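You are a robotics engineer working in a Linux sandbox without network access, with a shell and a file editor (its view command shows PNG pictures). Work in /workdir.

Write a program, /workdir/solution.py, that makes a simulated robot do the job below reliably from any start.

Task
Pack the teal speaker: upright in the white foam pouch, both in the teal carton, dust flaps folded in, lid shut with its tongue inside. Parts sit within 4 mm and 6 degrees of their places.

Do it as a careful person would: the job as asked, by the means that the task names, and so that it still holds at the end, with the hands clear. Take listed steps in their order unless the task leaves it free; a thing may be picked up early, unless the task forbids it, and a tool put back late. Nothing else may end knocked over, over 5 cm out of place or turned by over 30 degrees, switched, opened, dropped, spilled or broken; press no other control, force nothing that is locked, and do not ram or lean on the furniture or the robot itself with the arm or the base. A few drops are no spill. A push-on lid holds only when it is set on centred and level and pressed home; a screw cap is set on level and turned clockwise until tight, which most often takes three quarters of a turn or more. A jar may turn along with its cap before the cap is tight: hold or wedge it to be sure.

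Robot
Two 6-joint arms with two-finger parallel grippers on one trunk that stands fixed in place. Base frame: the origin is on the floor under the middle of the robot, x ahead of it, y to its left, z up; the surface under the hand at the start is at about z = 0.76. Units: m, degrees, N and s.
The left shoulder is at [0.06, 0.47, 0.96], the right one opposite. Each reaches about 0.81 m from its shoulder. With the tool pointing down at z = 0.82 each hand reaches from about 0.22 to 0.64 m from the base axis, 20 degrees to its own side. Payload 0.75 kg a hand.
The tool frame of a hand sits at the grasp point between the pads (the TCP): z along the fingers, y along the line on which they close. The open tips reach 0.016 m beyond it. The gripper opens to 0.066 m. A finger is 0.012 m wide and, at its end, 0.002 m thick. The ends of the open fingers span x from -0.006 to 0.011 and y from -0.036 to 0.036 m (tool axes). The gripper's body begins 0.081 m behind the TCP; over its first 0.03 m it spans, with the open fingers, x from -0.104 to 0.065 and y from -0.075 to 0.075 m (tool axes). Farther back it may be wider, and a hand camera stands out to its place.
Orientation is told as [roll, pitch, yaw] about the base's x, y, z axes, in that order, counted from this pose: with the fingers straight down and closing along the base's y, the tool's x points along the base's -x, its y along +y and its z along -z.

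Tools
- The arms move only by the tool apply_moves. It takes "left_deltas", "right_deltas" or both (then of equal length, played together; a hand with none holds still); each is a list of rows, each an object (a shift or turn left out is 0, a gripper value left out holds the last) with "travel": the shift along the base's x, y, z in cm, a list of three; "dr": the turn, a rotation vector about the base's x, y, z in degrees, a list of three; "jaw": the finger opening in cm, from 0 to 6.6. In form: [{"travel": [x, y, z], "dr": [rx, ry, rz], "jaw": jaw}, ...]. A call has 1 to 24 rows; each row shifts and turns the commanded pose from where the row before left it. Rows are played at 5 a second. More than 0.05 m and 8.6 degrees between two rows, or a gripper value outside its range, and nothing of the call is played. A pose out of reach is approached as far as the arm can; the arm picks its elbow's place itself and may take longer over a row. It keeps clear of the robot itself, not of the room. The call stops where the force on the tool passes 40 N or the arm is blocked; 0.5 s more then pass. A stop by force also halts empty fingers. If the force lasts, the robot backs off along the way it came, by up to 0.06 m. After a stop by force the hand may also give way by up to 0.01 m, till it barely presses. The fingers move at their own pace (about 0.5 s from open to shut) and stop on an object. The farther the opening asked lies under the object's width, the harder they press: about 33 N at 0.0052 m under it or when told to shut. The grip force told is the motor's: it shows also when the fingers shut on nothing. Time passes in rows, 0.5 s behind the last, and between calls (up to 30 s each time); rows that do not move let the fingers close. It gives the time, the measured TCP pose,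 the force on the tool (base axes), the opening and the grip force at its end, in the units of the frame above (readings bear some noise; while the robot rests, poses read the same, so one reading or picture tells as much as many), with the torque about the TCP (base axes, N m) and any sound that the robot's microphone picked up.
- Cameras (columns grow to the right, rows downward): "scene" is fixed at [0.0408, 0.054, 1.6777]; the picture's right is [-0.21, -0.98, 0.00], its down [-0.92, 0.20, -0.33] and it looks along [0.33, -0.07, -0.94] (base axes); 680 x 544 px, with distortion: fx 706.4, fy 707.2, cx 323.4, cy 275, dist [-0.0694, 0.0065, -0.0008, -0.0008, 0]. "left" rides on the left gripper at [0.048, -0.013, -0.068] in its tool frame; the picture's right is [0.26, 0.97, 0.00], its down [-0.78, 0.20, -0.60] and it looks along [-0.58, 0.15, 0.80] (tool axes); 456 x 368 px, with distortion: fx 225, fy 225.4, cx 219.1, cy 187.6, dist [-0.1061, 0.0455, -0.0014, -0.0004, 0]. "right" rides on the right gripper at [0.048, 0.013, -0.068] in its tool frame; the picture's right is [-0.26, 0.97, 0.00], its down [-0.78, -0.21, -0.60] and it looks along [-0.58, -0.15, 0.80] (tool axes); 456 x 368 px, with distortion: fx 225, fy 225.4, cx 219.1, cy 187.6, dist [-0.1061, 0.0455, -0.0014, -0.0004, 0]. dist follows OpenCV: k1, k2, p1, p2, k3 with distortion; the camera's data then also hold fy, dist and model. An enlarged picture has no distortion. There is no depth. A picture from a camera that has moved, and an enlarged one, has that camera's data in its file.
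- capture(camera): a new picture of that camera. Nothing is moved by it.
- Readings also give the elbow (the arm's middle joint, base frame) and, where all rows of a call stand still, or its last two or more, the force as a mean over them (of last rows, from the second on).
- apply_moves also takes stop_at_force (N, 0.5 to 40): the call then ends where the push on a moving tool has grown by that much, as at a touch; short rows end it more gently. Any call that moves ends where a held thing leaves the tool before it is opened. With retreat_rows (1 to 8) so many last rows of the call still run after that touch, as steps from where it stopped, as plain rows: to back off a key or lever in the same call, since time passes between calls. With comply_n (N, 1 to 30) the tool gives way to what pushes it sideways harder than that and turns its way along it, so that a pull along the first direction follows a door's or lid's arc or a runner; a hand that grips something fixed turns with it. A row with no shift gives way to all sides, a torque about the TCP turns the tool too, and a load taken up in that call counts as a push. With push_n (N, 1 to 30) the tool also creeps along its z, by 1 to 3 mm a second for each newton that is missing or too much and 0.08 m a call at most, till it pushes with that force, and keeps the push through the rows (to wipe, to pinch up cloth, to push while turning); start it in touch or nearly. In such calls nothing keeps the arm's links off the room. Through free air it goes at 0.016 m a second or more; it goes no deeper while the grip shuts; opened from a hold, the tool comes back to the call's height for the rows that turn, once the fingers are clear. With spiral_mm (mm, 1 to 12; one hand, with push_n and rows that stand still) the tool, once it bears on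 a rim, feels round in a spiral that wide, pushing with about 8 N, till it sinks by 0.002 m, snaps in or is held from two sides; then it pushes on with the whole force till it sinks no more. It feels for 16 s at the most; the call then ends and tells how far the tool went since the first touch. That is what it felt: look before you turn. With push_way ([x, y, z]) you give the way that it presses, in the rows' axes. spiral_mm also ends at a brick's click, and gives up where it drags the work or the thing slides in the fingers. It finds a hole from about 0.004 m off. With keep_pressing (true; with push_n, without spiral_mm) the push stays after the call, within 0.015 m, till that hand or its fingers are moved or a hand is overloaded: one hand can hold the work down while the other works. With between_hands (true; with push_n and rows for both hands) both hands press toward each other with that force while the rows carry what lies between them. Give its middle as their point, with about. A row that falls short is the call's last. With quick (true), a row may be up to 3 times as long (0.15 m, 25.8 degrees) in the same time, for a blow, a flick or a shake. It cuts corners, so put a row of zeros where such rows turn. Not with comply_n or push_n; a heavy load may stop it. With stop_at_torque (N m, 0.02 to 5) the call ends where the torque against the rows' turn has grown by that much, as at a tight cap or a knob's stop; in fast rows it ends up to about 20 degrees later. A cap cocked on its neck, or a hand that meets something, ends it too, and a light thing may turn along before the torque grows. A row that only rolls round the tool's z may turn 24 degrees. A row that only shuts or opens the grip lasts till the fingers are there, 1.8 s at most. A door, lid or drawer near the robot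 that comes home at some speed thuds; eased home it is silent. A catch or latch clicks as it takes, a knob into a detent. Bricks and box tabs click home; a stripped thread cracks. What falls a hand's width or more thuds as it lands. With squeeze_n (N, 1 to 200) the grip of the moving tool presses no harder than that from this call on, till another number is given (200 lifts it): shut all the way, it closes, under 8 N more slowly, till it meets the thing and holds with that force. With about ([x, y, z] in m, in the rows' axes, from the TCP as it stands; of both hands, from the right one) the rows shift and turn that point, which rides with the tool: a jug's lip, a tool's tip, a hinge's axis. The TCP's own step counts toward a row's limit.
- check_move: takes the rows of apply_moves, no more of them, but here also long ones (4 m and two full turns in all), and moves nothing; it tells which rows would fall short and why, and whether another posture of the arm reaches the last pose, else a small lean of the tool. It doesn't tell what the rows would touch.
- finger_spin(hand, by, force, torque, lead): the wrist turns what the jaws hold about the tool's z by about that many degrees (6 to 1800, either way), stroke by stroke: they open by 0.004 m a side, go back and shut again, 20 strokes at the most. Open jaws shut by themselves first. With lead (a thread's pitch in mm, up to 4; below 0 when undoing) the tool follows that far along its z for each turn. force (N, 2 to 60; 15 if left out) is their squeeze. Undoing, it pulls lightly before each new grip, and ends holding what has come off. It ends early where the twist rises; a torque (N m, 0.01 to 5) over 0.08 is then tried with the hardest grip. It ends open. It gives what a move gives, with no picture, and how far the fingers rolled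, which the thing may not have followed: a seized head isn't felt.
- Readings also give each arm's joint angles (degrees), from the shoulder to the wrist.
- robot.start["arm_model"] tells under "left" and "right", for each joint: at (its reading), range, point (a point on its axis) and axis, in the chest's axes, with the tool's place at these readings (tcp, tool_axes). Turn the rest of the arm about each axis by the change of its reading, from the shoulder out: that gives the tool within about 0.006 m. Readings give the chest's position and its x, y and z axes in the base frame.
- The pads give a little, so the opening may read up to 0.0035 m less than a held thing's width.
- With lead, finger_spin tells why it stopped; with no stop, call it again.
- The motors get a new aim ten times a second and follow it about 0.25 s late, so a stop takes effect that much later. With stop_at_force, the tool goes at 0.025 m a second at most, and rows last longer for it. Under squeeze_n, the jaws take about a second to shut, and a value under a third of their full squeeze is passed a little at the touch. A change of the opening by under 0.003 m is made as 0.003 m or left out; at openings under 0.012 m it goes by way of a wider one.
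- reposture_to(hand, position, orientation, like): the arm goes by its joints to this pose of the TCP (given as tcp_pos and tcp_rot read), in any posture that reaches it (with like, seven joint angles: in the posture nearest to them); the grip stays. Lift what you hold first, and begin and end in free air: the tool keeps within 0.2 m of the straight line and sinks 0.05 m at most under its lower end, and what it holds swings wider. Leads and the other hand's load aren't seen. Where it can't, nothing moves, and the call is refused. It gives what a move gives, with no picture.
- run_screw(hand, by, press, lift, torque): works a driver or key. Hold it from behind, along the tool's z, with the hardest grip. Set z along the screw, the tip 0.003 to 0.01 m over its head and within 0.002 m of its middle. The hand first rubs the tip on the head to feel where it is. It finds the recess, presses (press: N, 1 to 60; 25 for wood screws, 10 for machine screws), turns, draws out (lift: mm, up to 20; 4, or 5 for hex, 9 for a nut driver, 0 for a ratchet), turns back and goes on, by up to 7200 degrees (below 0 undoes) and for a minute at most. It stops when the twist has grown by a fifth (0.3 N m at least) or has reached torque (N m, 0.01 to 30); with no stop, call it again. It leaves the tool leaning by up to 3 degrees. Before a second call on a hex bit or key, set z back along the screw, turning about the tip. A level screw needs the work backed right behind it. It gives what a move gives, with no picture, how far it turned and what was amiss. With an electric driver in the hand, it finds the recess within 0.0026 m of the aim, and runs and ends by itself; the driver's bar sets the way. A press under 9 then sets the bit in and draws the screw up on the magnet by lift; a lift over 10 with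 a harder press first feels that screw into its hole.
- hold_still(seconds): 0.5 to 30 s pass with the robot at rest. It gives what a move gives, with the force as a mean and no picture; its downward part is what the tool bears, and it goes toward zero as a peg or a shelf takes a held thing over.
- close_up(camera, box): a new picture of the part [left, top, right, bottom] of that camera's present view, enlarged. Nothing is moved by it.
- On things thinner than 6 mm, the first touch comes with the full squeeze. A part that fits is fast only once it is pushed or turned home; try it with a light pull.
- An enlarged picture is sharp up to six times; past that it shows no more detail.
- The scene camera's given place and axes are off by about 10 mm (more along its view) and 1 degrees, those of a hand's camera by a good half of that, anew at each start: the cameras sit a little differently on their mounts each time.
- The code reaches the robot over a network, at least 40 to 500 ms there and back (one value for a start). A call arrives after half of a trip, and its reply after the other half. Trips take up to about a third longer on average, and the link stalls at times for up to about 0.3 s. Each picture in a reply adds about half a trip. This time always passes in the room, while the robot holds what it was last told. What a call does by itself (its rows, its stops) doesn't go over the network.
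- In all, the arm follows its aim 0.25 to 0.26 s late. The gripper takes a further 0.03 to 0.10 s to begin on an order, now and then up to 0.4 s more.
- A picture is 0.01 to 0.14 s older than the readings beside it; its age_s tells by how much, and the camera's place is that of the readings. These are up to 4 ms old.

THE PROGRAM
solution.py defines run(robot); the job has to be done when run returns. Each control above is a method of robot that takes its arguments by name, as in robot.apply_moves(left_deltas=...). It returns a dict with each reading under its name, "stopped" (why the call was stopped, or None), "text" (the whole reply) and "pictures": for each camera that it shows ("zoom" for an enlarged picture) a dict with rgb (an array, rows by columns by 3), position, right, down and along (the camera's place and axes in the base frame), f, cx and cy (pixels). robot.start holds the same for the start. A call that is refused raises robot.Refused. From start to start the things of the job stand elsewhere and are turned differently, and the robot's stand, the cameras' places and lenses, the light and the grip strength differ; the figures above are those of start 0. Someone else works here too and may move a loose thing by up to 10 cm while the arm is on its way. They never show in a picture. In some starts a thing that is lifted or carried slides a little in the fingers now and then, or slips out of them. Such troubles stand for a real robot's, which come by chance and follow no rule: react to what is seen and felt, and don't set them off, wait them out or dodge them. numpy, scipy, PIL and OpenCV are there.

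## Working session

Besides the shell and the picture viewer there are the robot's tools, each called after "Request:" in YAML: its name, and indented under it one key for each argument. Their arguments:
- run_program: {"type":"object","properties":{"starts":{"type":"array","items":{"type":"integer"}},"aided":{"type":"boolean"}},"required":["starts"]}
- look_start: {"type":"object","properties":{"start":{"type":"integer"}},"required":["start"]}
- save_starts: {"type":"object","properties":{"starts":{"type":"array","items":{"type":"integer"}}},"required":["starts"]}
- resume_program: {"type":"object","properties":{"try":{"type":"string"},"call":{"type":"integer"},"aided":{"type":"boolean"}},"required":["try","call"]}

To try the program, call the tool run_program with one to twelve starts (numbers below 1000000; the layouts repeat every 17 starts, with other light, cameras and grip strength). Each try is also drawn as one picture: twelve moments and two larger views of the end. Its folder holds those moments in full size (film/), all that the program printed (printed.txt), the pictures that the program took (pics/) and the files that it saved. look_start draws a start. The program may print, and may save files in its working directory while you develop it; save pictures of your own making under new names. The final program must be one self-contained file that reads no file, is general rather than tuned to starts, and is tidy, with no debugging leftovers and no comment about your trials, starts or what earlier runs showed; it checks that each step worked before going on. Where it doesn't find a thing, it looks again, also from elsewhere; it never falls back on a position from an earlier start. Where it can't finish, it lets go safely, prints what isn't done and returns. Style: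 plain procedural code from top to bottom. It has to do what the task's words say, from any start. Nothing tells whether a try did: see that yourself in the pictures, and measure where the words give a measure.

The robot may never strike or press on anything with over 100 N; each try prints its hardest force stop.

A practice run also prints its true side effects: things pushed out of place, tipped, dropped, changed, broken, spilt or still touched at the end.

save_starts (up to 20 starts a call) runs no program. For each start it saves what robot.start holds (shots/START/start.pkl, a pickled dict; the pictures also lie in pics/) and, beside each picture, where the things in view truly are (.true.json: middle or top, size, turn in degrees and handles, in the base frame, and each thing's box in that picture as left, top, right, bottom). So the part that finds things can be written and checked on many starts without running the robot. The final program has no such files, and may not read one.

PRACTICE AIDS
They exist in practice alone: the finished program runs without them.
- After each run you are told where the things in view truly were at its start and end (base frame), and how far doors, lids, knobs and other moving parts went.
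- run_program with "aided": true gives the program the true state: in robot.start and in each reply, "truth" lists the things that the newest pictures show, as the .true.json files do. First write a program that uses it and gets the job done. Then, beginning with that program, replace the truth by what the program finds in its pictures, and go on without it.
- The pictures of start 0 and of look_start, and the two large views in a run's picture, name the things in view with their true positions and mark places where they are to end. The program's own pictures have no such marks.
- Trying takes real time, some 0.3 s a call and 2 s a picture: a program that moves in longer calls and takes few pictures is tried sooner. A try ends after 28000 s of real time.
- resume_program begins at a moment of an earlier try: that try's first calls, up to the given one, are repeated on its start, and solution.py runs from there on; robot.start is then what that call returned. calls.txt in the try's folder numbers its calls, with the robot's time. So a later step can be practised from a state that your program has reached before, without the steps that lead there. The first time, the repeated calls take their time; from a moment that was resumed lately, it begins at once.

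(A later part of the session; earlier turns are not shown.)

```bash
cd /workdir; ls; cat dev/sol_dbg.py; cat dev/lid.sh; cat src/h_fold.py; cat src/z_run.py
```

```text
__pycache__
dev
main.py
pics
runs
shots
solution.py
src
start0
import sys, os; sys.path.insert(0, '/workdir/dev')
import dbg
def run(robot):
    dbg.S['limit'] = 620
    try: dbg.m.run(dbg.Proxy(robot))
    except dbg.TimeUp: print('time up')
    dbg.log('END', dbg.state(), dbg.now())
#!/bin/sh
# lid.sh RUN FROM TO : only lid and tongue truths
awk -v a=${2:-0} -v b=${3:-99999} '{n=substr($1,2)+0} n>=a && n<=b' /workdir/runs/$1/dbg.txt | python3 -c "
import sys, re
out = []
for l in sys.stdin:
    m = re.search(r'lid (-?[\d.]+) .*tongue (-?[\d.]+)', l); n = l.split()[0][1:-1]
    tag = 'look' if ' look ' in l else l.split()[2] if ' CK ' in l else 'fol' if 'follow' in l else 'jaw' if ' jaw ' in l else None
    if 'FAIL' in l: out.append('FAIL')
    if ' push ' in l: out[-1] += '(p%s)' % l.split()[2]
    if m and tag and tag != 'look': out.append('%s:%s %.0f/%.0f' % (n, tag[:5], float(m[1]), float(m[2])))
    elif m and tag: out.append('%.0f/%.0f' % (float(m[1]), float(m[2])))
print(' | '.join(out))"
# ---------------------------------------------------------------- shutting the carton
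# The carton stands with its front towards the left arm. The right arm works from behind it.
# Places in this part are in the carton's frame.

LAP = 0.012                      # how far a fingertip reaches past the free edge that it pushes
STROKE_GAP = 0.036
TUCK_LEAN = 28 * DEG             # the back of a finger then stands nearly upright
TUCK_LID = 21 * DEG              # the lid's angle while the tongue is bent in
TUCKED = np.array([0, 0.0326, 0.1225])    # the fingertips' place that holds the tongue just inside the wall
BEFORE_LID = np.array([0, 0.065, 0.147])
UNFOLDED = 35                    # the tongue's angle in degrees, once its crease is opened


def tips_at(place, point, yaw=0, lean=0):
    """The hand's pose with its fingertips at a point, turned by yaw and leaned to the carton's front."""
    return place @ frame(rx(-lean) @ rz(yaw) @ DOWN, point) @ frame(p=-TIP)


def on_lid(radius, angle, over=0):
    return np.array([0, *LID_HINGE]) + rx(angle) @ [0, radius, over]


def follow(arm, poses, **options):
    """Pass through some poses, one to a row, while touching the carton."""
    poses = [within_reach(arm, H, TIP, 15 * DEG) for H in poses]
    drive(arm, [joints_for(arm, H) for H in poses], touching=True, **options)


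def approach(arm, things, H, away, jaw):
    """Go to the pose H by way of a pose that far away from it."""
    H = within_reach(arm, H, TIP, 15 * DEG)
    travel(arm, things, lifted(arm, shift(*away) @ H, 0), OVER_ALL + np.array([0, 0.03, 0.06]), jaw=jaw)
    move(arm, [H], step=0.02)
    settle(arm, H, TIP, within=0.0025, below=0.003)


def expect(carton, **angles):
    """Note the angles, in degrees, that the folds should have now."""
    folds = carton['form'].copy()
    for part, angle in angles.items():
        folds[{'flaps': list(FLAPS), 'lid': LID, 'tongue': TONGUE}[part]] = angle * DEG
    reshape(carton, folds)
    carton['touches'] += 1


def fold_flap(arm, things, part):
    """Get behind a dust flap with the inside of one finger, lift it over and press it down."""
    carton, end = things['carton'], (1, -1)[part]
    start = max(carton['form'][part] + 3 * DEG, np.pi / 2)
    way = [(FLAP_LENGTH * np.cos(a), FLAP_LENGTH * np.sin(a) - LAP - 0.01 * (a - np.pi / 2))
           for a in np.arange(start, np.pi / 2, -7.5 * DEG)]
    way += [(FLAP_LENGTH - LAP) * np.array([np.cos(a), np.sin(a)]) for a in np.r_[90:10:-7.5, 9, 5, 2, 0] * DEG]
    way = [(way[0][0] - 0.008, way[0][1]), *way]
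    poses = [tips_at(carton['pose'], [end * (FLAP_HINGE[0] - inward - STROKE_GAP / 2), -0.004, FLAP_HINGE[1] + up],
                     -np.pi / 2) for inward, up in way]
    approach(arm, things, poses[0], (0, 0, 0.04), STROKE_GAP)
    follow(arm, poses[1:], rest=3)
    move(arm, [lifted(arm, hand(arm), HEIGHT['carton'] + 0.04)], step=0.015)


def raise_lid(arm, things):
    """Pinch the tongue and swing the lid up by it.

    This also opens the tongue's crease, so that the tongue will press on the front wall and hold the lid.
    """
    carton = things['carton']
    poses = [tips_at(carton['pose'], on_lid(LID_LENGTH, angle), lean=20 * DEG) @ shift(z=-0.0035)
             for angle in np.linspace(carton['form'][LID], 85 * DEG, 15)]
    approach(arm, things, poses[0], -0.035 * poses[0][:3, 2], 0.026)
    set_jaw(arm, 0, squeeze_n=3)
    follow(arm, poses[1:], rest=9)
    set_jaw(arm, 0.05)
    expect(carton, lid=105, tongue=UNFOLDED)
    move(arm, [drawn_back(arm, 0.05)])


def pusher_pose(place, angle):
    return tips_at(place, on_lid(0.048, angle, 0.005), np.pi / 2, -60 * DEG)


def push_lid(arm, angle):
    """Take the shut fingers along the lid's arc to that angle."""
    angles = np.linspace(arm['at'], angle, int(abs(arm['at'] - angle) / (4 * DEG)) + 2)[1:]
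    follow(arm, [pusher_pose(arm['carton'], a) for a in angles])
    arm['at'] = angle


def get_behind_lid(arm, things):
    """Bring the pushing hand to the outside of the lid; it keeps its own measure of the carton."""
    carton = things['carton']
    pose, form = carton['pose'], carton['form']
    view_from_above(arm, things, 'carton', yaw_of(pose) + np.pi / 2, doubt=0.03)
    arm.update(carton=carton['pose'], at=max(form[LID] + 14 * DEG, 45 * DEG))
    approach(arm, things, pusher_pose(arm['carton'], arm['at']), (0, -0.06, 0.025), 0.0)
    carton['pose'] = pose
    reshape(carton, form)


def lower_lid(front, rear, things):
    """Hold both dust flaps down while the lid comes over them; sprung up, they would jam it."""
    def holding(y, rise):
        return tips_at(things['carton']['pose'], [0, y, 0.1205 + rise], -np.pi / 2, 60 * DEG)

    approach(front, things, holding(0.015, 0.032), (0, 0.085, 0.03), WIDE)
    move(front, [holding(0.015, 0)], step=0.012, touching=True)
    push_lid(rear, 46 * DEG)
    expect(things['carton'], flaps=5, lid=46)
    move(front, [holding(0.05, 0.008), holding(0.08, 0.012), holding(0.11, 0.05)], step=0.015)


def tucking(things, point):
    return tips_at(things['carton']['pose'], point, lean=TUCK_LEAN)


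def watch_lid(front, things, doubt=0.006):
    """Look from the tucking hand; returns the lid's angle and the fingertips' place."""
    _, T = look(front, things, 'carton', doubt, [0.01, 0.01, 0.003, 0.01, 0.01, 0.05], least=0.5)
    things['carton']['pose'] = hand(front) @ front['mount'] @ T
    return things['carton']['form'][LID], apply(inv(front['mount'] @ T), TIP)


def bend_tongue(front, rear, things, lid):
    """Bend the tongue in with the back of a finger; returns the lid's angle and the fingertips' place.

    The finger follows the arc of the tongue's edge, which would not slide on it.
    """
    for _ in range(3):
        if not -3.5 * DEG < lid - TUCK_LID < 1.5 * DEG:
            push_lid(rear, rear['at'] - np.clip(lid - TUCK_LID, -5 * DEG, 12 * DEG))
            lid = watch_lid(front, things)[0]
    arc = [on_lid(LID_LENGTH, TUCK_LID) + rx(TUCK_LID - bend) @ [0, TONGUE_LENGTH, 0] - [0, 0, under]
           for bend, under in np.linspace((25 * DEG, 0.006), (99 * DEG, 0.0038), 12)]
    move(front, [tucking(things, arc[0] + [0, 0.008, 0])], step=0.012)
    settle(front, tucking(things, arc[0] + [0, 0.008, 0]), TIP, within=0.0015, below=0.003)
    watch_lid(front, things)
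    follow(front, [tucking(things, point) for point in [arc[0] + [0, 0.004, 0], *arc]], rest=1)
    expect(things['carton'], tongue=100)
    return watch_lid(front, things)


def leave_tongue(front, things):
    move(front, [tucking(things, TUCKED + [0, 0.012, 0.002]), tucking(things, BEFORE_LID)], step=0.008)


def tuck_tongue(front, rear, things, lid):
    """Bend the tongue in and lower the lid till the tongue is behind the front wall.

    It is bent no farther and no longer than needed, as it must keep its spring to hold the lid.
    """
    for _ in range(3):
        lid, tips = bend_tongue(front, rear, things, lid)
        if tips[1] < TUCKED[1] + 0.0025:
            break
        leave_tongue(front, things)
        lid = watch_lid(front, things)[0]
    else:
        raise Trouble('the tongue does not bend in')
    for _ in range(3):
        miss = (TUCKED - tips) * [0, 1, 1]
        if miss[1] > -0.0009 and abs(miss[2]) < 0.004:
            break
        nudge(front, things['carton']['pose'][:3, :3] @ np.clip(miss, -0.002, 0.002))
        lid, tips = watch_lid(front, things)
    for most in (20 * DEG, 5 * DEG):
        push_lid(rear, rear['at'] - min(lid - 8 * DEG, most))
        expect(things['carton'], lid=9)
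        lid = watch_lid(front, things)[0]
        if lid < 11.5 * DEG:
            break
    leave_tongue(front, things)


def ease_off(arm):
    """Take the fingers off the lid very slowly; let go briskly, it would follow them up."""
    drive(arm, [arm['q']], touching=True, rest=2)
    pressed = apply(hand(arm), TIP)[2]
    for _ in range(6):
        nudge(arm, np.array([0, 0, 0.0045]), rows=24, rest=0)
        if apply(hand(arm), TIP)[2] > pressed + 0.002:
            break
    arm['at'] = 8 * DEG


def shut_lid(front, rear, things):
    """Tuck the tongue in and press the lid home, till it stays shut.

    If the lid springs open, it is pressed down once with the tongue outside, which opens that crease again.
    """
    carton, clear, springy = things['carton'], 26, True
    push_lid(rear, clear * DEG)
    expect(carton, lid=min(clear, carton['form'][LID] / DEG))
    travel(front, things, tucking(things, BEFORE_LID), (0.16, OVER_ALL), jaw=0.0, squeeze_n=10)
    lid = watch_lid(front, things, doubt=0.012)[0]
    if lid > 45 * DEG:
        raise Trouble('the lid does not come down')
    for ajar in np.linspace(2.5, 4.5, 12) * DEG:
        tucks = springy and lid > 14 * DEG
        springy = not springy and lid > 14 * DEG
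        if tucks:
            tuck_tongue(front, rear, things, lid)
        push_lid(rear, -6 * DEG)
        if tucks:
            ease_off(rear)
        push_lid(rear, clear * DEG)
        expect(carton, lid=0, tongue=88)
        front['robot'].hold_still(seconds=3)
        lid = watch_lid(front, things)[0]
        if lid < ajar:
            return
    raise Trouble('the lid does not stay shut')


def shut_carton(arms, things):
    """Make the folds that are still to be made, and look at the carton after each."""
    (front, rear), carton = arms, things['carton']
    view_from_above(front, things, 'carton', yaw_of(carton['pose']), doubt=0.03)
    for _ in range(3):
        flaps = [part for part in FLAPS if carton['form'][part] > 70 * DEG]
        if not flaps or carton['form'][LID] < 75 * DEG:
            break
        for part in flaps:
            fold_flap(front, things, part)
        expect(carton, flaps=42)
        view_from_above(front, things, 'carton', yaw_of(carton['pose']) + np.pi / 2)
    else:
        raise Trouble('the dust flaps do not stay folded')
    if carton['form'][LID] > 120 * DEG:
        raise_lid(front, things)
        view_from_above(front, things, 'carton', yaw_of(carton['pose']))
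        if carton['form'][LID] > 120 * DEG:
            raise Trouble('the lid was not raised')
    park(front)
    get_behind_lid(rear, things)
    if carton['form'][LID] > 58 * DEG:
        lower_lid(front, rear, things)
    shut_lid(front, rear, things)


# ---------------------------------------------------------------- the job

def distance(arm, thing):
    return norm((thing['pose'][:3, 3] - arm['shoulder'])[:2])


def nearest(arms, thing):
    return min((arm for arm in arms if not arm['held']), key=lambda arm: distance(arm, thing))


def make_ready(arms, arm, things):
    """Clear the way for an arm, and calibrate it if this is its first turn."""
    for other in arms:
        if other is not arm:
            park(other)
    if not arm['ready']:
        names = [name for name in things if name != 'speaker' and things[name]['pose'] is not None]
        get_ready(arm, things, min(names, key=lambda name: distance(arm, things[name]) - 0.15 * (name == 'pouch')))


def withdraw(arms):
    """Open the fingers that hold nothing, and park both hands; the carton is stood down where it is."""
    for arm in arms:
        drive(arm, [], touching=True)
        if arm['held'] and arm['held']['name'] == 'carton':
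            move(arm, [shift(z=TABLE - apply(hand(arm), lowest_point(arm))[2]) @ hand(arm)], step=0.01, touching=True)
            let_go(arm)
        if arm['held'] and arm['gap'] < 0.03:
            forget_load(arm)
        if not arm['held'] and arm['gap'] < 0.01:
            set_jaw(arm, 0.014)
        park(arm)
        if not arm['held'] and arm['gap'] < 0.06:
            set_jaw(arm, WIDE, squeeze_n=200)


def empty_hands(arms, things, area):
    """Set down what a hand still holds, at a free place or else where it came from."""
    for arm in arms:
        if arm['held']:
            place = way_aside([arm], things, area, arm['held']['name'])[3]
            set_down(arm, things, arm['origin'] if place is None else place)


def survey(arms, things, bench, pic):
    """Lay out the work area; the first look of a hand shows the scene camera's error."""
    area, sighted = work_area(pic, things), things['pouch']['pose']
    make_ready(arms, nearest(arms, things['pouch']), things)
    error = (things['pouch']['pose'] - sighted)[:2, 3]
    for name in ('speaker', 'carton'):
        things[name]['pose'] = shift(*error) @ things[name]['pose']
    bench.update(area=area + error, error=error)
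    things['carton']['berth'] = frame(rz(5 * DEG), [max(0.35, bench['area'][0, 0] + 0.062), 0.135, TABLE])


def take_stock(robot, arms, things, bench):
    """Find every thing anew, also one that has dropped into its container, and free the hands."""
    withdraw(arms)
    pic = robot.capture(camera='scene')['pictures']['scene']
    view, first = shift(*bench['error']) @ camera_of(pic), dict(transfers(things)[:1])
    for name, thing in list(things.items())[::-1]:
        if any(arm['held'] is thing for arm in arms):
            continue
        pose = find_on_bench(pic, view, thing)
        thing['touches'] += 1
        if name in first and bench['area'] is not None:
            container = things[first[name]]
            if pose is None or norm((pose - container['pose'])[:2, 3]) < 0.04:
                arm = nearest(arms, container)
                make_ready(arms, arm, things)
                if is_seated(arm, things, name, first[name]):
                    continue
        thing['pose'] = find_by_hand(arms, thing) if pose is None else pose
    if bench['area'] is None:
        survey(arms, things, bench, pic)
    empty_hands(arms, things, bench['area'])


def carry(arms, things, name, arm, hold, goal):
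    """Bring a thing into a container, which the hand first measures with its view free, or to a place."""
    make_ready(arms, arm, things)
    if isinstance(goal, str):
        place = best_way([(0, arm, hold)], obstacles({}), [things[goal]['pose'] @ flip for flip in FLIPS],
                         (HEIGHT[goal], HEIGHT[goal] / 3))[3]
        view_from_above(arm, things, goal, None if place is None else yaw_of(place @ inv(hold) @ frame(DOWN)), 0.03)
        pick(arm, things, name, hold)
        put_into(arm, things, goal)
    else:
        pick(arm, things, name, hold)
        set_down(arm, things, goal)


def pack(arms, things, area):
    """Put the speaker into the pouch and the pouch into the carton, and have that at its berth."""
    carton = things['carton']
    for _ in range(9):
        if not transfers(things) and (at_berth(carton) or carton['form'][LID] < 120 * DEG):
            return
        carry(arms, things, *next_move(arms, things, area))
    raise Trouble('the things were moved about to no end')


def run(robot):
    arms, things = [new_arm(robot, side) for side in ('left', 'right')], new_things()
    bench, done = dict(area=None, error=np.zeros(2)), False
    for _ in range(8):
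        try:
            take_stock(robot, arms, things, bench)
            pack(arms, things, bench['area'])
            for arm in arms[::-1]:
                make_ready(arms, arm, things)
            shut_carton(arms, things)
            done = True
            break
        except (Trouble, robot.Refused) as trouble:
            print('Going on from a new look:', trouble)
    try:
        withdraw(arms)
        empty_hands(arms, things, bench['area'])
        withdraw(arms)
    except (Trouble, robot.Refused) as trouble:
        print('The hands are not clear:', trouble)
    if not done:
        undone = ['the %s is not in the %s' % pair for pair in transfers(things)]
        print('Not done: ' + ', '.join(undone + ['the carton is not shut']))
```

Request:
run_program:
  starts: [11,12,13,14]
  aided: true

```text
start 11: the program ran to its end; ended at 621 s after 279 calls; force stops 0; side effects: none; picture: runs/042_start11/film.png
truly, at the start (base frame, m): teal carton middle [0.426, 0.09, 0.819], turned -166.0 degrees; white foam pouch middle [0.447, -0.029, 0.805], turned 14.0 degrees; teal speaker middle [0.293, -0.138, 0.808], turned 122.0 degrees; tongue of the teal carton middle [0.408, 0.167, 0.926], turned to 100.0 degrees (shut 90.0, open 0.0); left teal dust flap middle [0.361, 0.076, 0.889], turned to 132.0 degrees (shut 0.0, open 90.0); teal carton lid middle [0.412, 0.148, 0.899], turned to 140.1 degrees (shut 0.0, open 90.0); right teal dust flap middle [0.491, 0.108, 0.889], turned to 132.0 degrees (shut 0.0, open 90.0); volume knob middle [0.554, 0.033, 0.85], turned to 60.0 degrees (shut 0.0, open 120.0); power key middle [0.557, 0.006, 0.846], slid to -0.0 (shut 0.0, open 0.002); left dust flap middle [0.623, 0.106,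 0.894], turned to 90.0 degrees (shut 0.0, open 90.0); tuck flap middle [0.653, 0.163, 0.952], turned to 12.0 degrees (shut 90.0, open 0.0); right dust flap middle [0.621, 0.218, 0.894], turned to 90.0 degrees (shut 0.0, open 90.0); volume knob middle [0.565, -0.207, 0.85], turned to 60.0 degrees (shut 0.0, open 120.0); portable speaker middle [0.555, 0.009, 0.802], turned -86.0 degrees; power key middle [0.562, -0.114, 0.846], slid to -0.0 (shut 0.0, open 0.002); volume knob middle [0.563, -0.087, 0.85], turned to 60.0 degrees (shut 0.0, open 120.0)
truly, at the end (base frame, m): teal carton middle [0.349, 0.14, 0.819], turned 5.0 degrees; white foam pouch middle [0.349, 0.138, 0.809], turned -175.0 degrees; teal speaker middle [0.347, 0.139, 0.816], turned -175.0 degrees; teal carton lid middle [0.349, 0.139, 0.88], turned to 2.8 degrees (shut 0.0, open 90.0); left teal dust flap middle [0.388, 0.141, 0.877], turned to 1.0 degrees (shut 0.0, open 90.0); tongue of the teal carton middle [0.346, 0.172, 0.874], turned to 90.4 degrees (shut 90.0, open 0.0); right teal dust flap middle [0.311, 0.135, 0.877], turned to 1.0 degrees (shut 0.0, open 90.0); volume knob middle [0.554, 0.033, 0.85], turned to 60.0 degrees (shut 0.0, open 120.0); power key middle [0.557, 0.006, 0.846], slid to -0.0 (shut 0.0, open 0.002); portable speaker middle [0.555, 0.009, 0.802], turned -86.0 degrees; left dust flap middle [0.623, 0.106, 0.894], turned to 90.0 degrees (shut 0.0, open 90.0); right dust flap middle [0.621, 0.218, 0.894], turned to 90.0 degrees (shut 0.0, open 90.0); speaker carton middle [0.621, 0.162, 0.819], turned 91.0 degrees; carton lid middle [0.655, 0.163, 0.911], turned to 90.0 degrees (shut 0.0, open 90.0); tuck flap middle [0.653, 0.163, 0.952], turned to 12.0 degrees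 (shut 90.0, open 0.0); volume knob middle [0.563, -0.087, 0.85], turned to 60.0 degrees (shut 0.0, open 120.0)
truly, parts that move: tongue of the teal carton turns from 90 (shut) to 0 (open) degrees: 100 at the start, 16.6 to 110 on the way, 90.4 at the end; left teal dust flap turns from 0 (shut) to 90 (open) degrees: 132 at the start, -0 to 132.2 on the way, 1 at the end; teal carton lid turns from 0 (shut) to 90 (open) degrees: 140.1 at the start, -0 to 146.7 on the way, 2.8 at the end; right teal dust flap turns from 0 (shut) to 90 (open) degrees: 132 at the start, -0 to 132.3 on the way, 1 at the end; volume knob turns from 0 (shut) to 120 (open) degrees: 60 at the start, 60 to 60 on the way, 60 at the end; power key slides from 0 (shut) to 2 (open) mm: -0 at the start, -0 to -0 on the way, -0 at the end; left dust flap turns from 0 (shut) to 90 (open) degrees: 90 at the start, 90 to 90 on the way, 90 at the end; tuck flap turns from 90 (shut) to 0 (open) degrees: 12 at the start, 12 to 12 on the way, 12 at the end
Going on from a new look: the pouch is not seen in the carton
Going on from a new look: the pouch is not where it was seen before
Going on from a new look: the pouch is not where it was seen before
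Going on from a new look: the pouch is not where it was seen before
time up

start 12: the program ran to its end; ended at 337 s after 177 calls; force stops 0; side effects: none; picture: runs/042_start12/film.png
truly, at the start (base frame, m): teal carton middle [0.428, 0.175, 0.819], turned 22.0 degrees; white foam pouch middle [0.323, 0.024, 0.805], turned -114.0 degrees; teal speaker middle [0.308, -0.187, 0.808], turned 155.0 degrees; right teal dust flap middle [0.366, 0.149, 0.889], turned to 132.0 degrees (shut 0.0, open 90.0); tongue of the teal carton middle [0.457, 0.101, 0.926], turned to 100.0 degrees (shut 90.0, open 0.0); teal carton lid middle [0.45, 0.12, 0.899], turned to 140.1 degrees (shut 0.0, open 90.0); volume knob middle [0.563, -0.087, 0.85], turned to 60.0 degrees (shut 0.0, open 120.0); power key middle [0.562, -0.114, 0.846], slid to -0.0 (shut 0.0, open 0.002); left teal dust flap middle [0.491, 0.198, 0.889], turned to 132.0 degrees (shut 0.0, open 90.0); power key middle [0.557, 0.006, 0.846], slid to -0.0 (shut 0.0, open 0.002); volume knob middle [0.554, 0.033, 0.85], turned to 60.0 degrees (shut 0.0, open 120.0); volume knob middle [0.565, -0.207, 0.85], turned to 60.0 degrees (shut 0.0, open 120.0); carrying strap middle [0.558, -0.036, 0.809], turned to -0.0 degrees (shut 0.0, open 180.0); carrying strap middle [0.555, -0.156, 0.809], turned to -0.0 degrees (shut 0.0, open 180.0); portable speaker middle [0.56, -0.112, 0.802], turned -96.0 degrees; portable speaker middle [0.555, 0.008, 0.802], turned -86.0 degrees
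truly, at the end (base frame, m): teal carton middle [0.354, 0.143, 0.819], turned 2.0 degrees; white foam pouch middle [0.356, 0.142, 0.809], turned -177.0 degrees; check scale tare button middle [0.274, -0.485, 0.779], slid to -0.0 (shut 0.0, open 0.002); check scale middle [0.36, -0.43, 0.769], turned -90.0 degrees; tongue of the teal carton middle [0.353, 0.176, 0.87], turned to 87.8 degrees (shut 90.0, open 0.0); right teal dust flap middle [0.316, 0.14, 0.877], turned to 0.6 degrees (shut 0.0, open 90.0); teal carton lid middle [0.354, 0.142, 0.878], turned to 0.0 degrees (shut 0.0, open 90.0); scrap of tape middle [0.583, 0.423, 0.76], turned -48.0 degrees; left teal dust flap middle [0.393, 0.143, 0.877], turned to 0.6 degrees (shut 0.0, open 90.0); power key middle [0.567, -0.234, 0.846], slid to -0.0 (shut 0.0, open 0.002); volume knob middle [0.565, -0.207, 0.85], turned to 60.0 degrees (shut 0.0, open 120.0); portable speaker middle [0.565, -0.232, 0.802], turned -87.0 degrees
truly, parts that move: right teal dust flap turns from 0 (shut) to 90 (open) degrees: 132 at the start, -0 to 132.1 on the way, 0.6 at the end; tongue of the teal carton turns from 90 (shut) to 0 (open) degrees: 100 at the start, 16 to 110 on the way, 87.8 at the end; teal carton lid turns from 0 (shut) to 90 (open) degrees: 140.1 at the start, -0 to 140.8 on the way, 0 at the end; volume knob turns from 0 (shut) to 120 (open) degrees: 60 at the start, 60 to 60 on the way, 60 at the end; power key slides from 0 (shut) to 2 (open) mm: -0 at the start, -0 to -0 on the way, -0 at the end; left teal dust flap turns from 0 (shut) to 90 (open) degrees: 132 at the start, -0 to 132.1 on the way, 0.6 at the end; volume knob turns from 0 (shut) to 120 (open) degrees: 60 at the start, 60 to 60 on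 the way, 60 at the end; volume knob turns from 0 (shut) to 120 (open) degrees: 60 at the start, 60 to 60 on the way, 60 at the end

start 13: the program ran to its end; ended at 622 s after 260 calls; force stops 0; side effects: none; picture: runs/042_start13/film.png
truly, at the start (base frame, m): teal carton middle [0.477, 0.134, 0.819], turned 161.0 degrees; white foam pouch middle [0.449, -0.034, 0.805], turned 101.0 degrees; teal speaker middle [0.426, -0.157, 0.808], turned -71.0 degrees; left teal dust flap middle [0.414, 0.158, 0.889], turned to 132.0 degrees (shut 0.0, open 90.0); right teal dust flap middle [0.541, 0.114, 0.889], turned to 132.0 degrees (shut 0.0, open 90.0); teal carton lid middle [0.497, 0.191, 0.899], turned to 140.1 degrees (shut 0.0, open 90.0); tongue of the teal carton middle [0.503, 0.209, 0.926], turned to 100.0 degrees (shut 90.0, open 0.0); volume knob middle [0.663, -0.087, 0.85], turned to 60.0 degrees (shut 0.0, open 120.0); power key middle [0.662, -0.114, 0.846], slid to -0.0 (shut 0.0, open 0.002); power key middle [0.657, 0.006, 0.846], slid to -0.0 (shut 0.0, open 0.002); volume knob middle [0.654, 0.033, 0.85], turned to 60.0 degrees (shut 0.0, open 120.0)
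truly, at the end (base frame, m): teal carton middle [0.395, 0.143, 0.819], turned 3.0 degrees; check scale tare button middle [0.374, -0.485, 0.779], slid to -0.0 (shut 0.0, open 0.002); check scale middle [0.46, -0.43, 0.769], turned -90.0 degrees; tongue of the teal carton middle [0.393, 0.176, 0.871], turned to 87.9 degrees (shut 90.0, open 0.0); teal carton lid middle [0.395, 0.142, 0.878], turned to 0.1 degrees (shut 0.0, open 90.0)
truly, parts that move: left teal dust flap turns from 0 (shut) to 90 (open) degrees: 132 at the start, -0 to 132.2 on the way, 0.6 at the end; right teal dust flap turns from 0 (shut) to 90 (open) degrees: 132 at the start, -0 to 132.2 on the way, 0.6 at the end; teal carton lid turns from 0 (shut) to 90 (open) degrees: 140.1 at the start, -0 to 143.9 on the way, 0.1 at the end; tongue of the teal carton turns from 90 (shut) to 0 (open) degrees: 100 at the start, 17.2 to 106.8 on the way, 87.9 at the end; volume knob turns from 0 (shut) to 120 (open) degrees: 60 at the start, 60 to 60 on the way, 60 at the end; power key slides from 0 (shut) to 2 (open) mm: -0 at the start, -0 to -0 on the way, -0 at the end; volume knob turns from 0 (shut) to 120 (open) degrees: 60 at the start, 60 to 60 on the way, 60 at the end; check scale tare button slides from 0 (shut) to 2 (open) mm: -0 at the start, -0 to -0 on the way, -0 at the end
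Going on from a new look: the pouch is not seen in the carton
Going on from a new look: the pouch is not where it was seen before
Going on from a new look: the dust flaps do not stay folded
time up

start 14: the program ran to its end; ended at 445 s after 196 calls; force stops 0; side effects: none; picture: runs/042_start14/film.png
truly, at the start (base frame, m): teal carton middle [0.411, 0.157, 0.819], turned 137.0 degrees; white foam pouch middle [0.357, -0.178, 0.805], turned -40.0 degrees; teal speaker middle [0.408, 0.031, 0.808], turned -144.0 degrees; left teal dust flap middle [0.363, 0.204, 0.889], turned to 132.0 degrees (shut 0.0, open 90.0); tongue of the teal carton middle [0.465, 0.215, 0.926], turned to 100.0 degrees (shut 90.0, open 0.0); teal carton lid middle [0.452, 0.2, 0.899], turned to 140.1 degrees (shut 0.0, open 90.0); right teal dust flap middle [0.461, 0.112, 0.889], turned to 132.0 degrees (shut 0.0, open 90.0); volume knob middle [0.604, 0.083, 0.85], turned to 60.0 degrees (shut 0.0, open 120.0); power key middle [0.607, 0.056, 0.846], slid to -0.0 (shut 0.0, open 0.002); left dust flap middle [0.673, 0.156, 0.894], turned to 90.0 degrees (shut 0.0, open 90.0); right dust flap middle [0.671, 0.268, 0.894], turned to 90.0 degrees (shut 0.0, open 90.0); portable speaker middle [0.605, 0.058, 0.802], turned -86.0 degrees; tuck flap middle [0.703, 0.212, 0.952], turned to 12.0 degrees (shut 90.0, open 0.0); carton lid middle [0.705, 0.212, 0.911], turned to 90.0 degrees (shut 0.0, open 90.0); carrying strap middle [0.608, 0.014, 0.809], turned to -0.0 degrees (shut 0.0, open 180.0); speaker carton middle [0.671, 0.212, 0.819], turned 91.0 degrees
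truly, at the end (base frame, m): teal carton middle [0.354, 0.133, 0.819], turned 4.0 degrees; teal speaker middle [0.355, 0.135, 0.816], turned 4.0 degrees; check scale tare button middle [0.324, -0.435, 0.779], slid to -0.0 (shut 0.0, open 0.002); check scale middle [0.41, -0.38, 0.769], turned -90.0 degrees; tongue of the teal carton middle [0.352, 0.165, 0.871], turned to 88.4 degrees (shut 90.0, open 0.0); teal carton lid middle [0.354, 0.131, 0.879], turned to 0.6 degrees (shut 0.0, open 90.0); right teal dust flap middle [0.316, 0.129, 0.877], turned to 0.7 degrees (shut 0.0, open 90.0); left teal dust flap middle [0.393, 0.134, 0.877], turned to 0.7 degrees (shut 0.0, open 90.0); scrap of tape middle [0.633, 0.473, 0.76], turned -48.0 degrees
truly, parts that move: left teal dust flap turns from 0 (shut) to 90 (open) degrees: 132 at the start, -0 to 132.1 on the way, 0.7 at the end; tongue of the teal carton turns from 90 (shut) to 0 (open) degrees: 100 at the start, 15.2 to 109.7 on the way, 88.4 at the end; teal carton lid turns from 0 (shut) to 90 (open) degrees: 140.1 at the start, -0 to 143.6 on the way, 0.6 at the end; right teal dust flap turns from 0 (shut) to 90 (open) degrees: 132 at the start, -0 to 132.1 on the way, 0.7 at the end; volume knob turns from 0 (shut) to 120 (open) degrees: 60 at the start, 60 to 60 on the way, 60 at the end; power key slides from 0 (shut) to 2 (open) mm: -0 at the start, -0 to -0 on the way, -0 at the end; left dust flap turns from 0 (shut) to 90 (open) degrees: 90 at the start, 90 to 90 on the way, 90 at the end; right dust flap turns from 0 (shut) to 90 (open) degrees: 90 at the start, 90 to 90 on the way, 90 at the end
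```

```bash
cd /workdir; for s in 11 12 13 14; do echo "== $s"; grep -n "CK\|Trouble\|FAIL" runs/042_start$s/dbg.txt | cut -c1-110 | head -60; done; cat dev/show.sh
```

```text
== 11
14:[19] CK stock car [426, 90, 819] -166.0 t0 f+ 132.0 f- 132.0 lid 140.1 pou [447, -29, 805] 14.0 t0 spe [293
23:[30] CK pick car [426, 90, 819] -166.0 t0 f+ 132.0 f- 132.0 lid 140.1 pou [447, -29, 805] 14.0 t0 spe [292,
37:[48] CK carry car [426, 90, 819] -166.0 t0 f+ 132.0 f- 132.0 lid 140.1 pou [447, -29, 805] 15.0 t0 spe [448
45:[59] CK pick car [426, 90, 819] -166.0 t0 f+ 132.0 f- 132.0 lid 140.1 pou [446, -30, 818] 16.0 t1 spe [447,
49:[66] CK carry car [426, 90, 819] -166.0 t0 f+ 132.0 f- 132.0 lid 140.1 pou [256, -59, 805] 92.0 t0 spe [256
66:[90] CK pick car [424, 95, 831] -167.0 t2 f+ 132.0 f- 132.0 lid 140.8 pou [256, -59, 805] 92.0 t0 spe [256,
70:[98] CK carry car [347, 132, 819] 6.0 t0 f+ 132.1 f- 132.1 lid 141.8 pou [256, -59, 805] 92.0 t0 spe [256, 
79:[110] CK pick car [347, 132, 819] 6.0 t0 f+ 132.1 f- 132.1 lid 141.8 pou [254, -56, 819] 92.0 t1 spe [254, 
93:[125] FAIL carry the pouch is not seen in the carton fit 66 0.8
96:[129] CK stock car [347, 131, 819] 6.0 t0 f+ 132.0 f- 132.0 lid 143.4 pou [346, 130, 809] -175.0 t0 spe [34
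104:[137] CK pick car [345, 135, 822] 5.0 t2 f+ 132.1 f- 132.1 lid 143.7 pou [344, 134, 813] -175.0 t2 spe [34
108:[145] CK carry car [287, -74, 819] 0.0 t0 f+ 132.1 f- 132.1 lid 143.8 pou [286, -75, 809] 180.0 t0 spe [28
110:[150] FAIL look the pouch is not where it was seen before fit 87 0.23
111:[150] FAIL pick the pouch is not where it was seen before fit 87 0.23
112:[150] FAIL carry the pouch is not where it was seen before fit 87 0.23
115:[155] CK stock car [287, -74, 819] 0.0 t0 f+ 132.1 f- 132.1 lid 143.8 pou [286, -75, 809] 180.0 t0 spe [28
123:[164] CK pick car [286, -69, 820] 0.0 t1 f+ 132.1 f- 132.1 lid 143.9 pou [285, -70, 811] 180.0 t1 spe [284
127:[171] CK carry car [348, 142, 819] 6.0 t0 f+ 132.1 f- 132.2 lid 144.1 pou [348, 141, 809] -174.0 t0 spe [3
129:[175] FAIL look the pouch is not where it was seen before fit 108 0.2
130:[175] FAIL pick the pouch is not where it was seen before fit 108 0.2
131:[175] FAIL carry the pouch is not where it was seen before fit 108 0.2
134:[179] CK stock car [348, 142, 819] 6.0 t0 f+ 132.1 f- 132.2 lid 144.1 pou [348, 141, 809] -174.0 t0 spe [3
142:[187] CK pick car [348, 145, 823] 6.0 t1 f+ 132.1 f- 132.2 lid 144.3 pou [347, 144, 813] -174.0 t1 spe [34
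146:[195] CK carry car [299, -51, 819] -29.0 t0 f+ 132.2 f- 132.2 lid 144.5 pou [298, -51, 809] 150.0 t0 spe [
148:[199] FAIL look the pouch is not where it was seen before fit 129 0.26
149:[199] FAIL pick the pouch is not where it was seen before fit 129 0.26
150:[199] FAIL carry the pouch is not where it was seen before fit 129 0.26
155:[206] CK stock car [299, -51, 819] -29.0 t0 f+ 132.2 f- 132.2 lid 144.5 pou [298, -51, 809] 150.0 t0 spe [
163:[215] CK pick car [298, -49, 820] -29.0 t1 f+ 132.2 f- 132.2 lid 144.6 pou [297, -49, 810] 150.0 t1 spe [2
167:[222] CK carry car [348, 139, 819] 6.0 t0 f+ 132.2 f- 132.2 lid 144.7 pou [348, 138, 809] -175.0 t0 spe [3
172:[229] CK fold_flap car [348, 139, 819] 6.0 t0 f+ 40.3 f- 132.3 lid 144.8 pou [348, 138, 809] -175.0 t0 spe
176:[235] CK fold_flap car [348, 139, 819] 6.0 t0 f+ 40.7 f- 38.5 lid 144.9 pou [348, 138, 809] -175.0 t0 spe 
183:[244] CK raise_lid car [349, 140, 819] 5.0 t0 f+ 41.2 f- 39.0 lid 99.1 pou [348, 138, 809] -175.0 t0 spe [
187:[252] CK get_behind_lid car [349, 140, 819] 5.0 t0 f+ 41.2 f- 39.0 lid 99.1 pou [348, 138, 809] -175.0 t0 
192:[258] CK lower_lid car [349, 140, 819] 5.0 t0 f+ 8.8 f- 8.8 lid 46.8 pou [348, 138, 809] -175.0 t0 spe [34
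212:[272] CK tuck_tongue car [349, 140, 819] 5.0 t0 f+ 1.6 f- 1.6 lid 7.2 pou [349, 138, 809] -175.0 t0 spe [3
220:[278] CK ease_off car [349, 140, 819] 5.0 t0 f+ 1.0 f- 1.0 lid 2.8 pou [349, 138, 809] -175.0 t0 spe [347,
== 12
14:[19] CK stock car [428, 175, 819] 22.0 t0 f+ 132.0 f- 132.0 lid 140.1 pou [323, 24, 805] -114.0 t0 spe [308
32:[47] CK pick car [428, 175, 819] 22.0 t0 f+ 132.0 f- 132.0 lid 140.1 pou [323, 24, 805] -114.0 t0 spe [307,
46:[63] CK carry car [428, 175, 819] 22.0 t0 f+ 132.0 f- 132.0 lid 140.1 pou [320, 28, 805] -113.0 t0 spe [320
54:[72] CK pick car [428, 177, 828] 21.0 t0 f+ 132.0 f- 132.0 lid 140.7 pou [320, 28, 805] -113.0 t0 spe [320,
58:[79] CK carry car [356, 140, 819] 5.0 t0 f+ 132.0 f- 132.0 lid 140.8 pou [320, 28, 805] -113.0 t0 spe [320,
67:[90] CK pick car [356, 140, 819] 5.0 t0 f+ 132.0 f- 132.0 lid 140.8 pou [318, 29, 821] -113.0 t0 spe [320, 
79:[112] CK carry car [354, 141, 819] 3.0 t0 f+ 132.1 f- 132.1 lid 137.6 pou [356, 141, 809] -176.0 t0 spe [35
84:[119] CK fold_flap car [354, 141, 819] 3.0 t0 f+ 40.6 f- 132.1 lid 137.7 pou [356, 140, 809] -176.0 t0 spe 
88:[124] CK fold_flap car [354, 141, 819] 3.0 t0 f+ 41.0 f- 39.2 lid 137.8 pou [356, 140, 809] -176.0 t0 spe [
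95:[133] CK raise_lid car [354, 143, 819] 2.0 t0 f+ 41.4 f- 39.7 lid 96.4 pou [356, 142, 809] -177.0 t0 spe [3
99:[141] CK get_behind_lid car [354, 143, 819] 2.0 t0 f+ 41.4 f- 39.7 lid 96.4 pou [356, 142, 809] -177.0 t0 s
104:[146] CK lower_lid car [354, 143, 819] 2.0 t0 f+ 9.3 f- 9.3 lid 48.5 pou [356, 142, 809] -177.0 t0 spe [35
124:[158] CK tuck_tongue car [354, 143, 819] 2.0 t0 f+ 1.7 f- 1.7 lid 7.9 pou [356, 142, 809] -177.0 t0 spe [3
132:[164] CK ease_off car [354, 143, 819] 2.0 t0 f+ 0.6 f- 0.6 lid 0.0 pou [356, 142, 809] -177.0 t0 spe [360,
137:[167] CK shut_lid car [354, 143, 819] 2.0 t0 f+ 0.6 f- 0.6 lid 0.0 pou [356, 142, 809] -177.0 t0 spe [360,
== 13
14:[19] CK stock car [477, 134, 819] 161.0 t0 f+ 132.0 f- 132.0 lid 140.1 pou [449, -34, 805] 101.0 t0 spe [42
25:[34] CK pick car [477, 134, 819] 161.0 t0 f+ 132.0 f- 132.0 lid 140.1 pou [449, -34, 805] 101.0 t0 spe [372
39:[50] CK carry car [477, 134, 819] 161.0 t0 f+ 132.0 f- 132.0 lid 140.1 pou [445, -37, 805] 100.0 t0 spe [44
47:[62] CK pick car [477, 134, 819] 161.0 t0 f+ 132.0 f- 132.0 lid 140.1 pou [443, -39, 820] 100.0 t1 spe [443
51:[69] CK carry car [477, 134, 819] 161.0 t0 f+ 132.0 f- 132.0 lid 140.1 pou [372, -55, 805] 0.0 t0 spe [368,
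68:[92] CK pick car [477, 135, 826] 161.0 t0 f+ 132.0 f- 132.0 lid 140.3 pou [372, -55, 805] 0.0 t0 spe [368, 
72:[100] CK carry car [381, 138, 819] 6.0 t0 f+ 132.1 f- 132.1 lid 140.6 pou [372, -55, 805] 0.0 t0 spe [368, 
81:[112] CK pick car [381, 138, 819] 6.0 t0 f+ 132.1 f- 132.1 lid 140.6 pou [370, -49, 816] 0.0 t1 spe [367, -
93:[126] FAIL carry the pouch is not seen in the carton fit 66 0.61
96:[130] CK stock car [381, 138, 819] 6.0 t0 f+ 132.1 f- 132.1 lid 141.1 pou [382, 135, 809] 6.0 t0 spe [380, 
104:[139] CK pick car [379, 141, 821] 5.0 t2 f+ 132.1 f- 132.1 lid 141.5 pou [380, 139, 811] 5.0 t2 spe [378, 
108:[147] CK carry car [493, 132, 819] 90.0 t0 f+ 132.1 f- 132.2 lid 141.4 pou [496, 133, 809] 90.0 t0 spe [49
110:[151] FAIL look the pouch is not where it was seen before fit 87 0.21
111:[151] FAIL pick the pouch is not where it was seen before fit 87 0.21
112:[151] FAIL carry the pouch is not where it was seen before fit 87 0.21
117:[157] CK stock car [493, 132, 819] 90.0 t0 f+ 132.1 f- 132.2 lid 141.4 pou [496, 133, 809] 90.0 t0 spe [49
125:[166] CK pick car [491, 132, 822] 89.0 t2 f+ 132.1 f- 132.2 lid 141.4 pou [493, 134, 812] 90.0 t2 spe [494
129:[173] CK carry car [382, 142, 819] 5.0 t0 f+ 132.2 f- 132.2 lid 141.6 pou [383, 140, 809] 5.0 t0 spe [381,
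134:[181] CK fold_flap car [382, 142, 819] 5.0 t0 f+ 39.0 f- 132.2 lid 141.7 pou [383, 140, 809] 5.0 t0 spe [3
138:[185] CK fold_flap car [382, 142, 819] 5.0 t0 f+ 39.3 f- 39.6 lid 141.8 pou [383, 140, 809] 5.0 t0 spe [38
143:[194] CK fold_flap car [388, 142, 819] 4.0 t0 f+ 39.8 f- 36.3 lid 141.9 pou [390, 140, 809] 4.0 t0 spe [38
148:[203] CK fold_flap car [394, 142, 819] 4.0 t0 f+ 40.3 f- 35.1 lid 142.0 pou [396, 140, 809] 4.0 t0 spe [39
151:[210] CK stock car [394, 142, 819] 4.0 t0 f+ 40.3 f- 35.1 lid 142.0 pou [396, 140, 809] 4.0 t0 spe [394, 1
158:[218] CK raise_lid car [394, 143, 819] 4.0 t0 f+ 40.6 f- 35.6 lid 100.0 pou [396, 141, 809] 4.0 t0 spe [39
162:[226] CK get_behind_lid car [394, 143, 819] 4.0 t0 f+ 40.6 f- 35.6 lid 100.0 pou [396, 141, 809] 4.0 t0 sp
167:[231] CK lower_lid car [394, 143, 819] 4.0 t0 f+ 9.2 f- 9.2 lid 48.3 pou [396, 141, 809] 4.0 t0 spe [394, 
187:[243] CK tuck_tongue car [395, 143, 819] 3.0 t0 f+ 1.7 f- 1.7 lid 7.7 pou [396, 141, 809] 3.0 t0 spe [394,
195:[249] CK ease_off car [395, 143, 819] 3.0 t0 f+ 0.6 f- 0.6 lid 0.1 pou [396, 141, 809] 3.0 t0 spe [394, 14
200:[252] CK shut_lid car [395, 143, 819] 3.0 t0 f+ 0.6 f- 0.6 lid 0.1 pou [396, 141, 809] 3.0 t0 spe [394, 14
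== 14
14:[19] CK stock car [411, 157, 819] 137.0 t0 f+ 132.0 f- 132.0 lid 140.1 pou [357, -178, 805] -40.0 t0 spe [4
23:[29] CK pick car [411, 157, 819] 137.0 t0 f+ 132.0 f- 132.0 lid 140.1 pou [357, -178, 805] -40.0 t0 spe [40
37:[46] CK carry car [411, 157, 819] 137.0 t0 f+ 132.0 f- 132.0 lid 140.1 pou [361, -174, 805] -40.0 t0 spe [3
45:[59] CK pick car [411, 157, 819] 137.0 t0 f+ 132.0 f- 132.0 lid 140.1 pou [361, -175, 824] -40.0 t0 spe [36
49:[66] CK carry car [411, 157, 819] 137.0 t0 f+ 132.0 f- 132.0 lid 140.1 pou [304, -83, 805] 90.0 t0 spe [304
66:[89] CK pick car [411, 157, 825] 137.0 t0 f+ 132.0 f- 132.0 lid 140.6 pou [304, -83, 805] 90.0 t0 spe [304,
70:[96] CK carry car [354, 134, 819] 4.0 t0 f+ 132.1 f- 132.1 lid 141.2 pou [304, -83, 805] 90.0 t0 spe [304, 
79:[112] CK pick car [354, 134, 819] 4.0 t0 f+ 132.1 f- 132.1 lid 141.2 pou [303, -81, 817] 90.0 t1 spe [303, 
93:[128] CK carry car [354, 133, 819] 4.0 t0 f+ 132.1 f- 132.1 lid 142.0 pou [354, 135, 809] -176.0 t0 spe [35
98:[135] CK fold_flap car [354, 133, 819] 4.0 t0 f+ 40.4 f- 132.1 lid 142.1 pou [354, 135, 809] -176.0 t0 spe 
102:[140] CK fold_flap car [354, 133, 819] 4.0 t0 f+ 40.7 f- 38.2 lid 142.2 pou [354, 135, 809] -176.0 t0 spe 
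108:[149] CK raise_lid car [354, 133, 819] 4.0 t0 f+ 41.2 f- 38.8 lid 97.3 pou [354, 135, 809] -176.0 t0 spe [
112:[156] CK get_behind_lid car [354, 133, 819] 4.0 t0 f+ 41.2 f- 38.8 lid 97.3 pou [354, 135, 809] -176.0 t0 
117:[162] CK lower_lid car [354, 133, 819] 4.0 t0 f+ 9.0 f- 9.0 lid 47.6 pou [354, 135, 809] -176.0 t0 spe [35
137:[176] CK tuck_tongue car [354, 133, 819] 4.0 t0 f+ 1.6 f- 1.6 lid 6.7 pou [354, 135, 809] -176.0 t0 spe [3
145:[182] CK ease_off car [354, 133, 819] 4.0 t0 f+ 0.7 f- 0.7 lid 0.6 pou [354, 135, 809] -176.0 t0 spe [355,
150:[185] CK shut_lid car [354, 133, 819] 4.0 t0 f+ 0.7 f- 0.7 lid 0.6 pou [354, 135, 809] -176.0 t0 spe [355,
#!/bin/sh
# show.sh RUN FROM TO : condensed log between two call numbers
awk -v a=${2:-0} -v b=${3:-99999} '{n=substr($1,2)+0} n>=a && n<=b' /workdir/runs/$1/dbg.txt | grep -v "None stops so far\|bench\|fingers [lr]\|FAIL \(drive\|carry\)" | sed 's/  */ /g; s/\[ /[/g; s/ \]/]/g; s/ tilt \[[^]]*\]//; s/ real=.*//; s/ turn \[[^]]*\]//; s/; the commanded pose.*//' | cut -c1-${W:-190}
```

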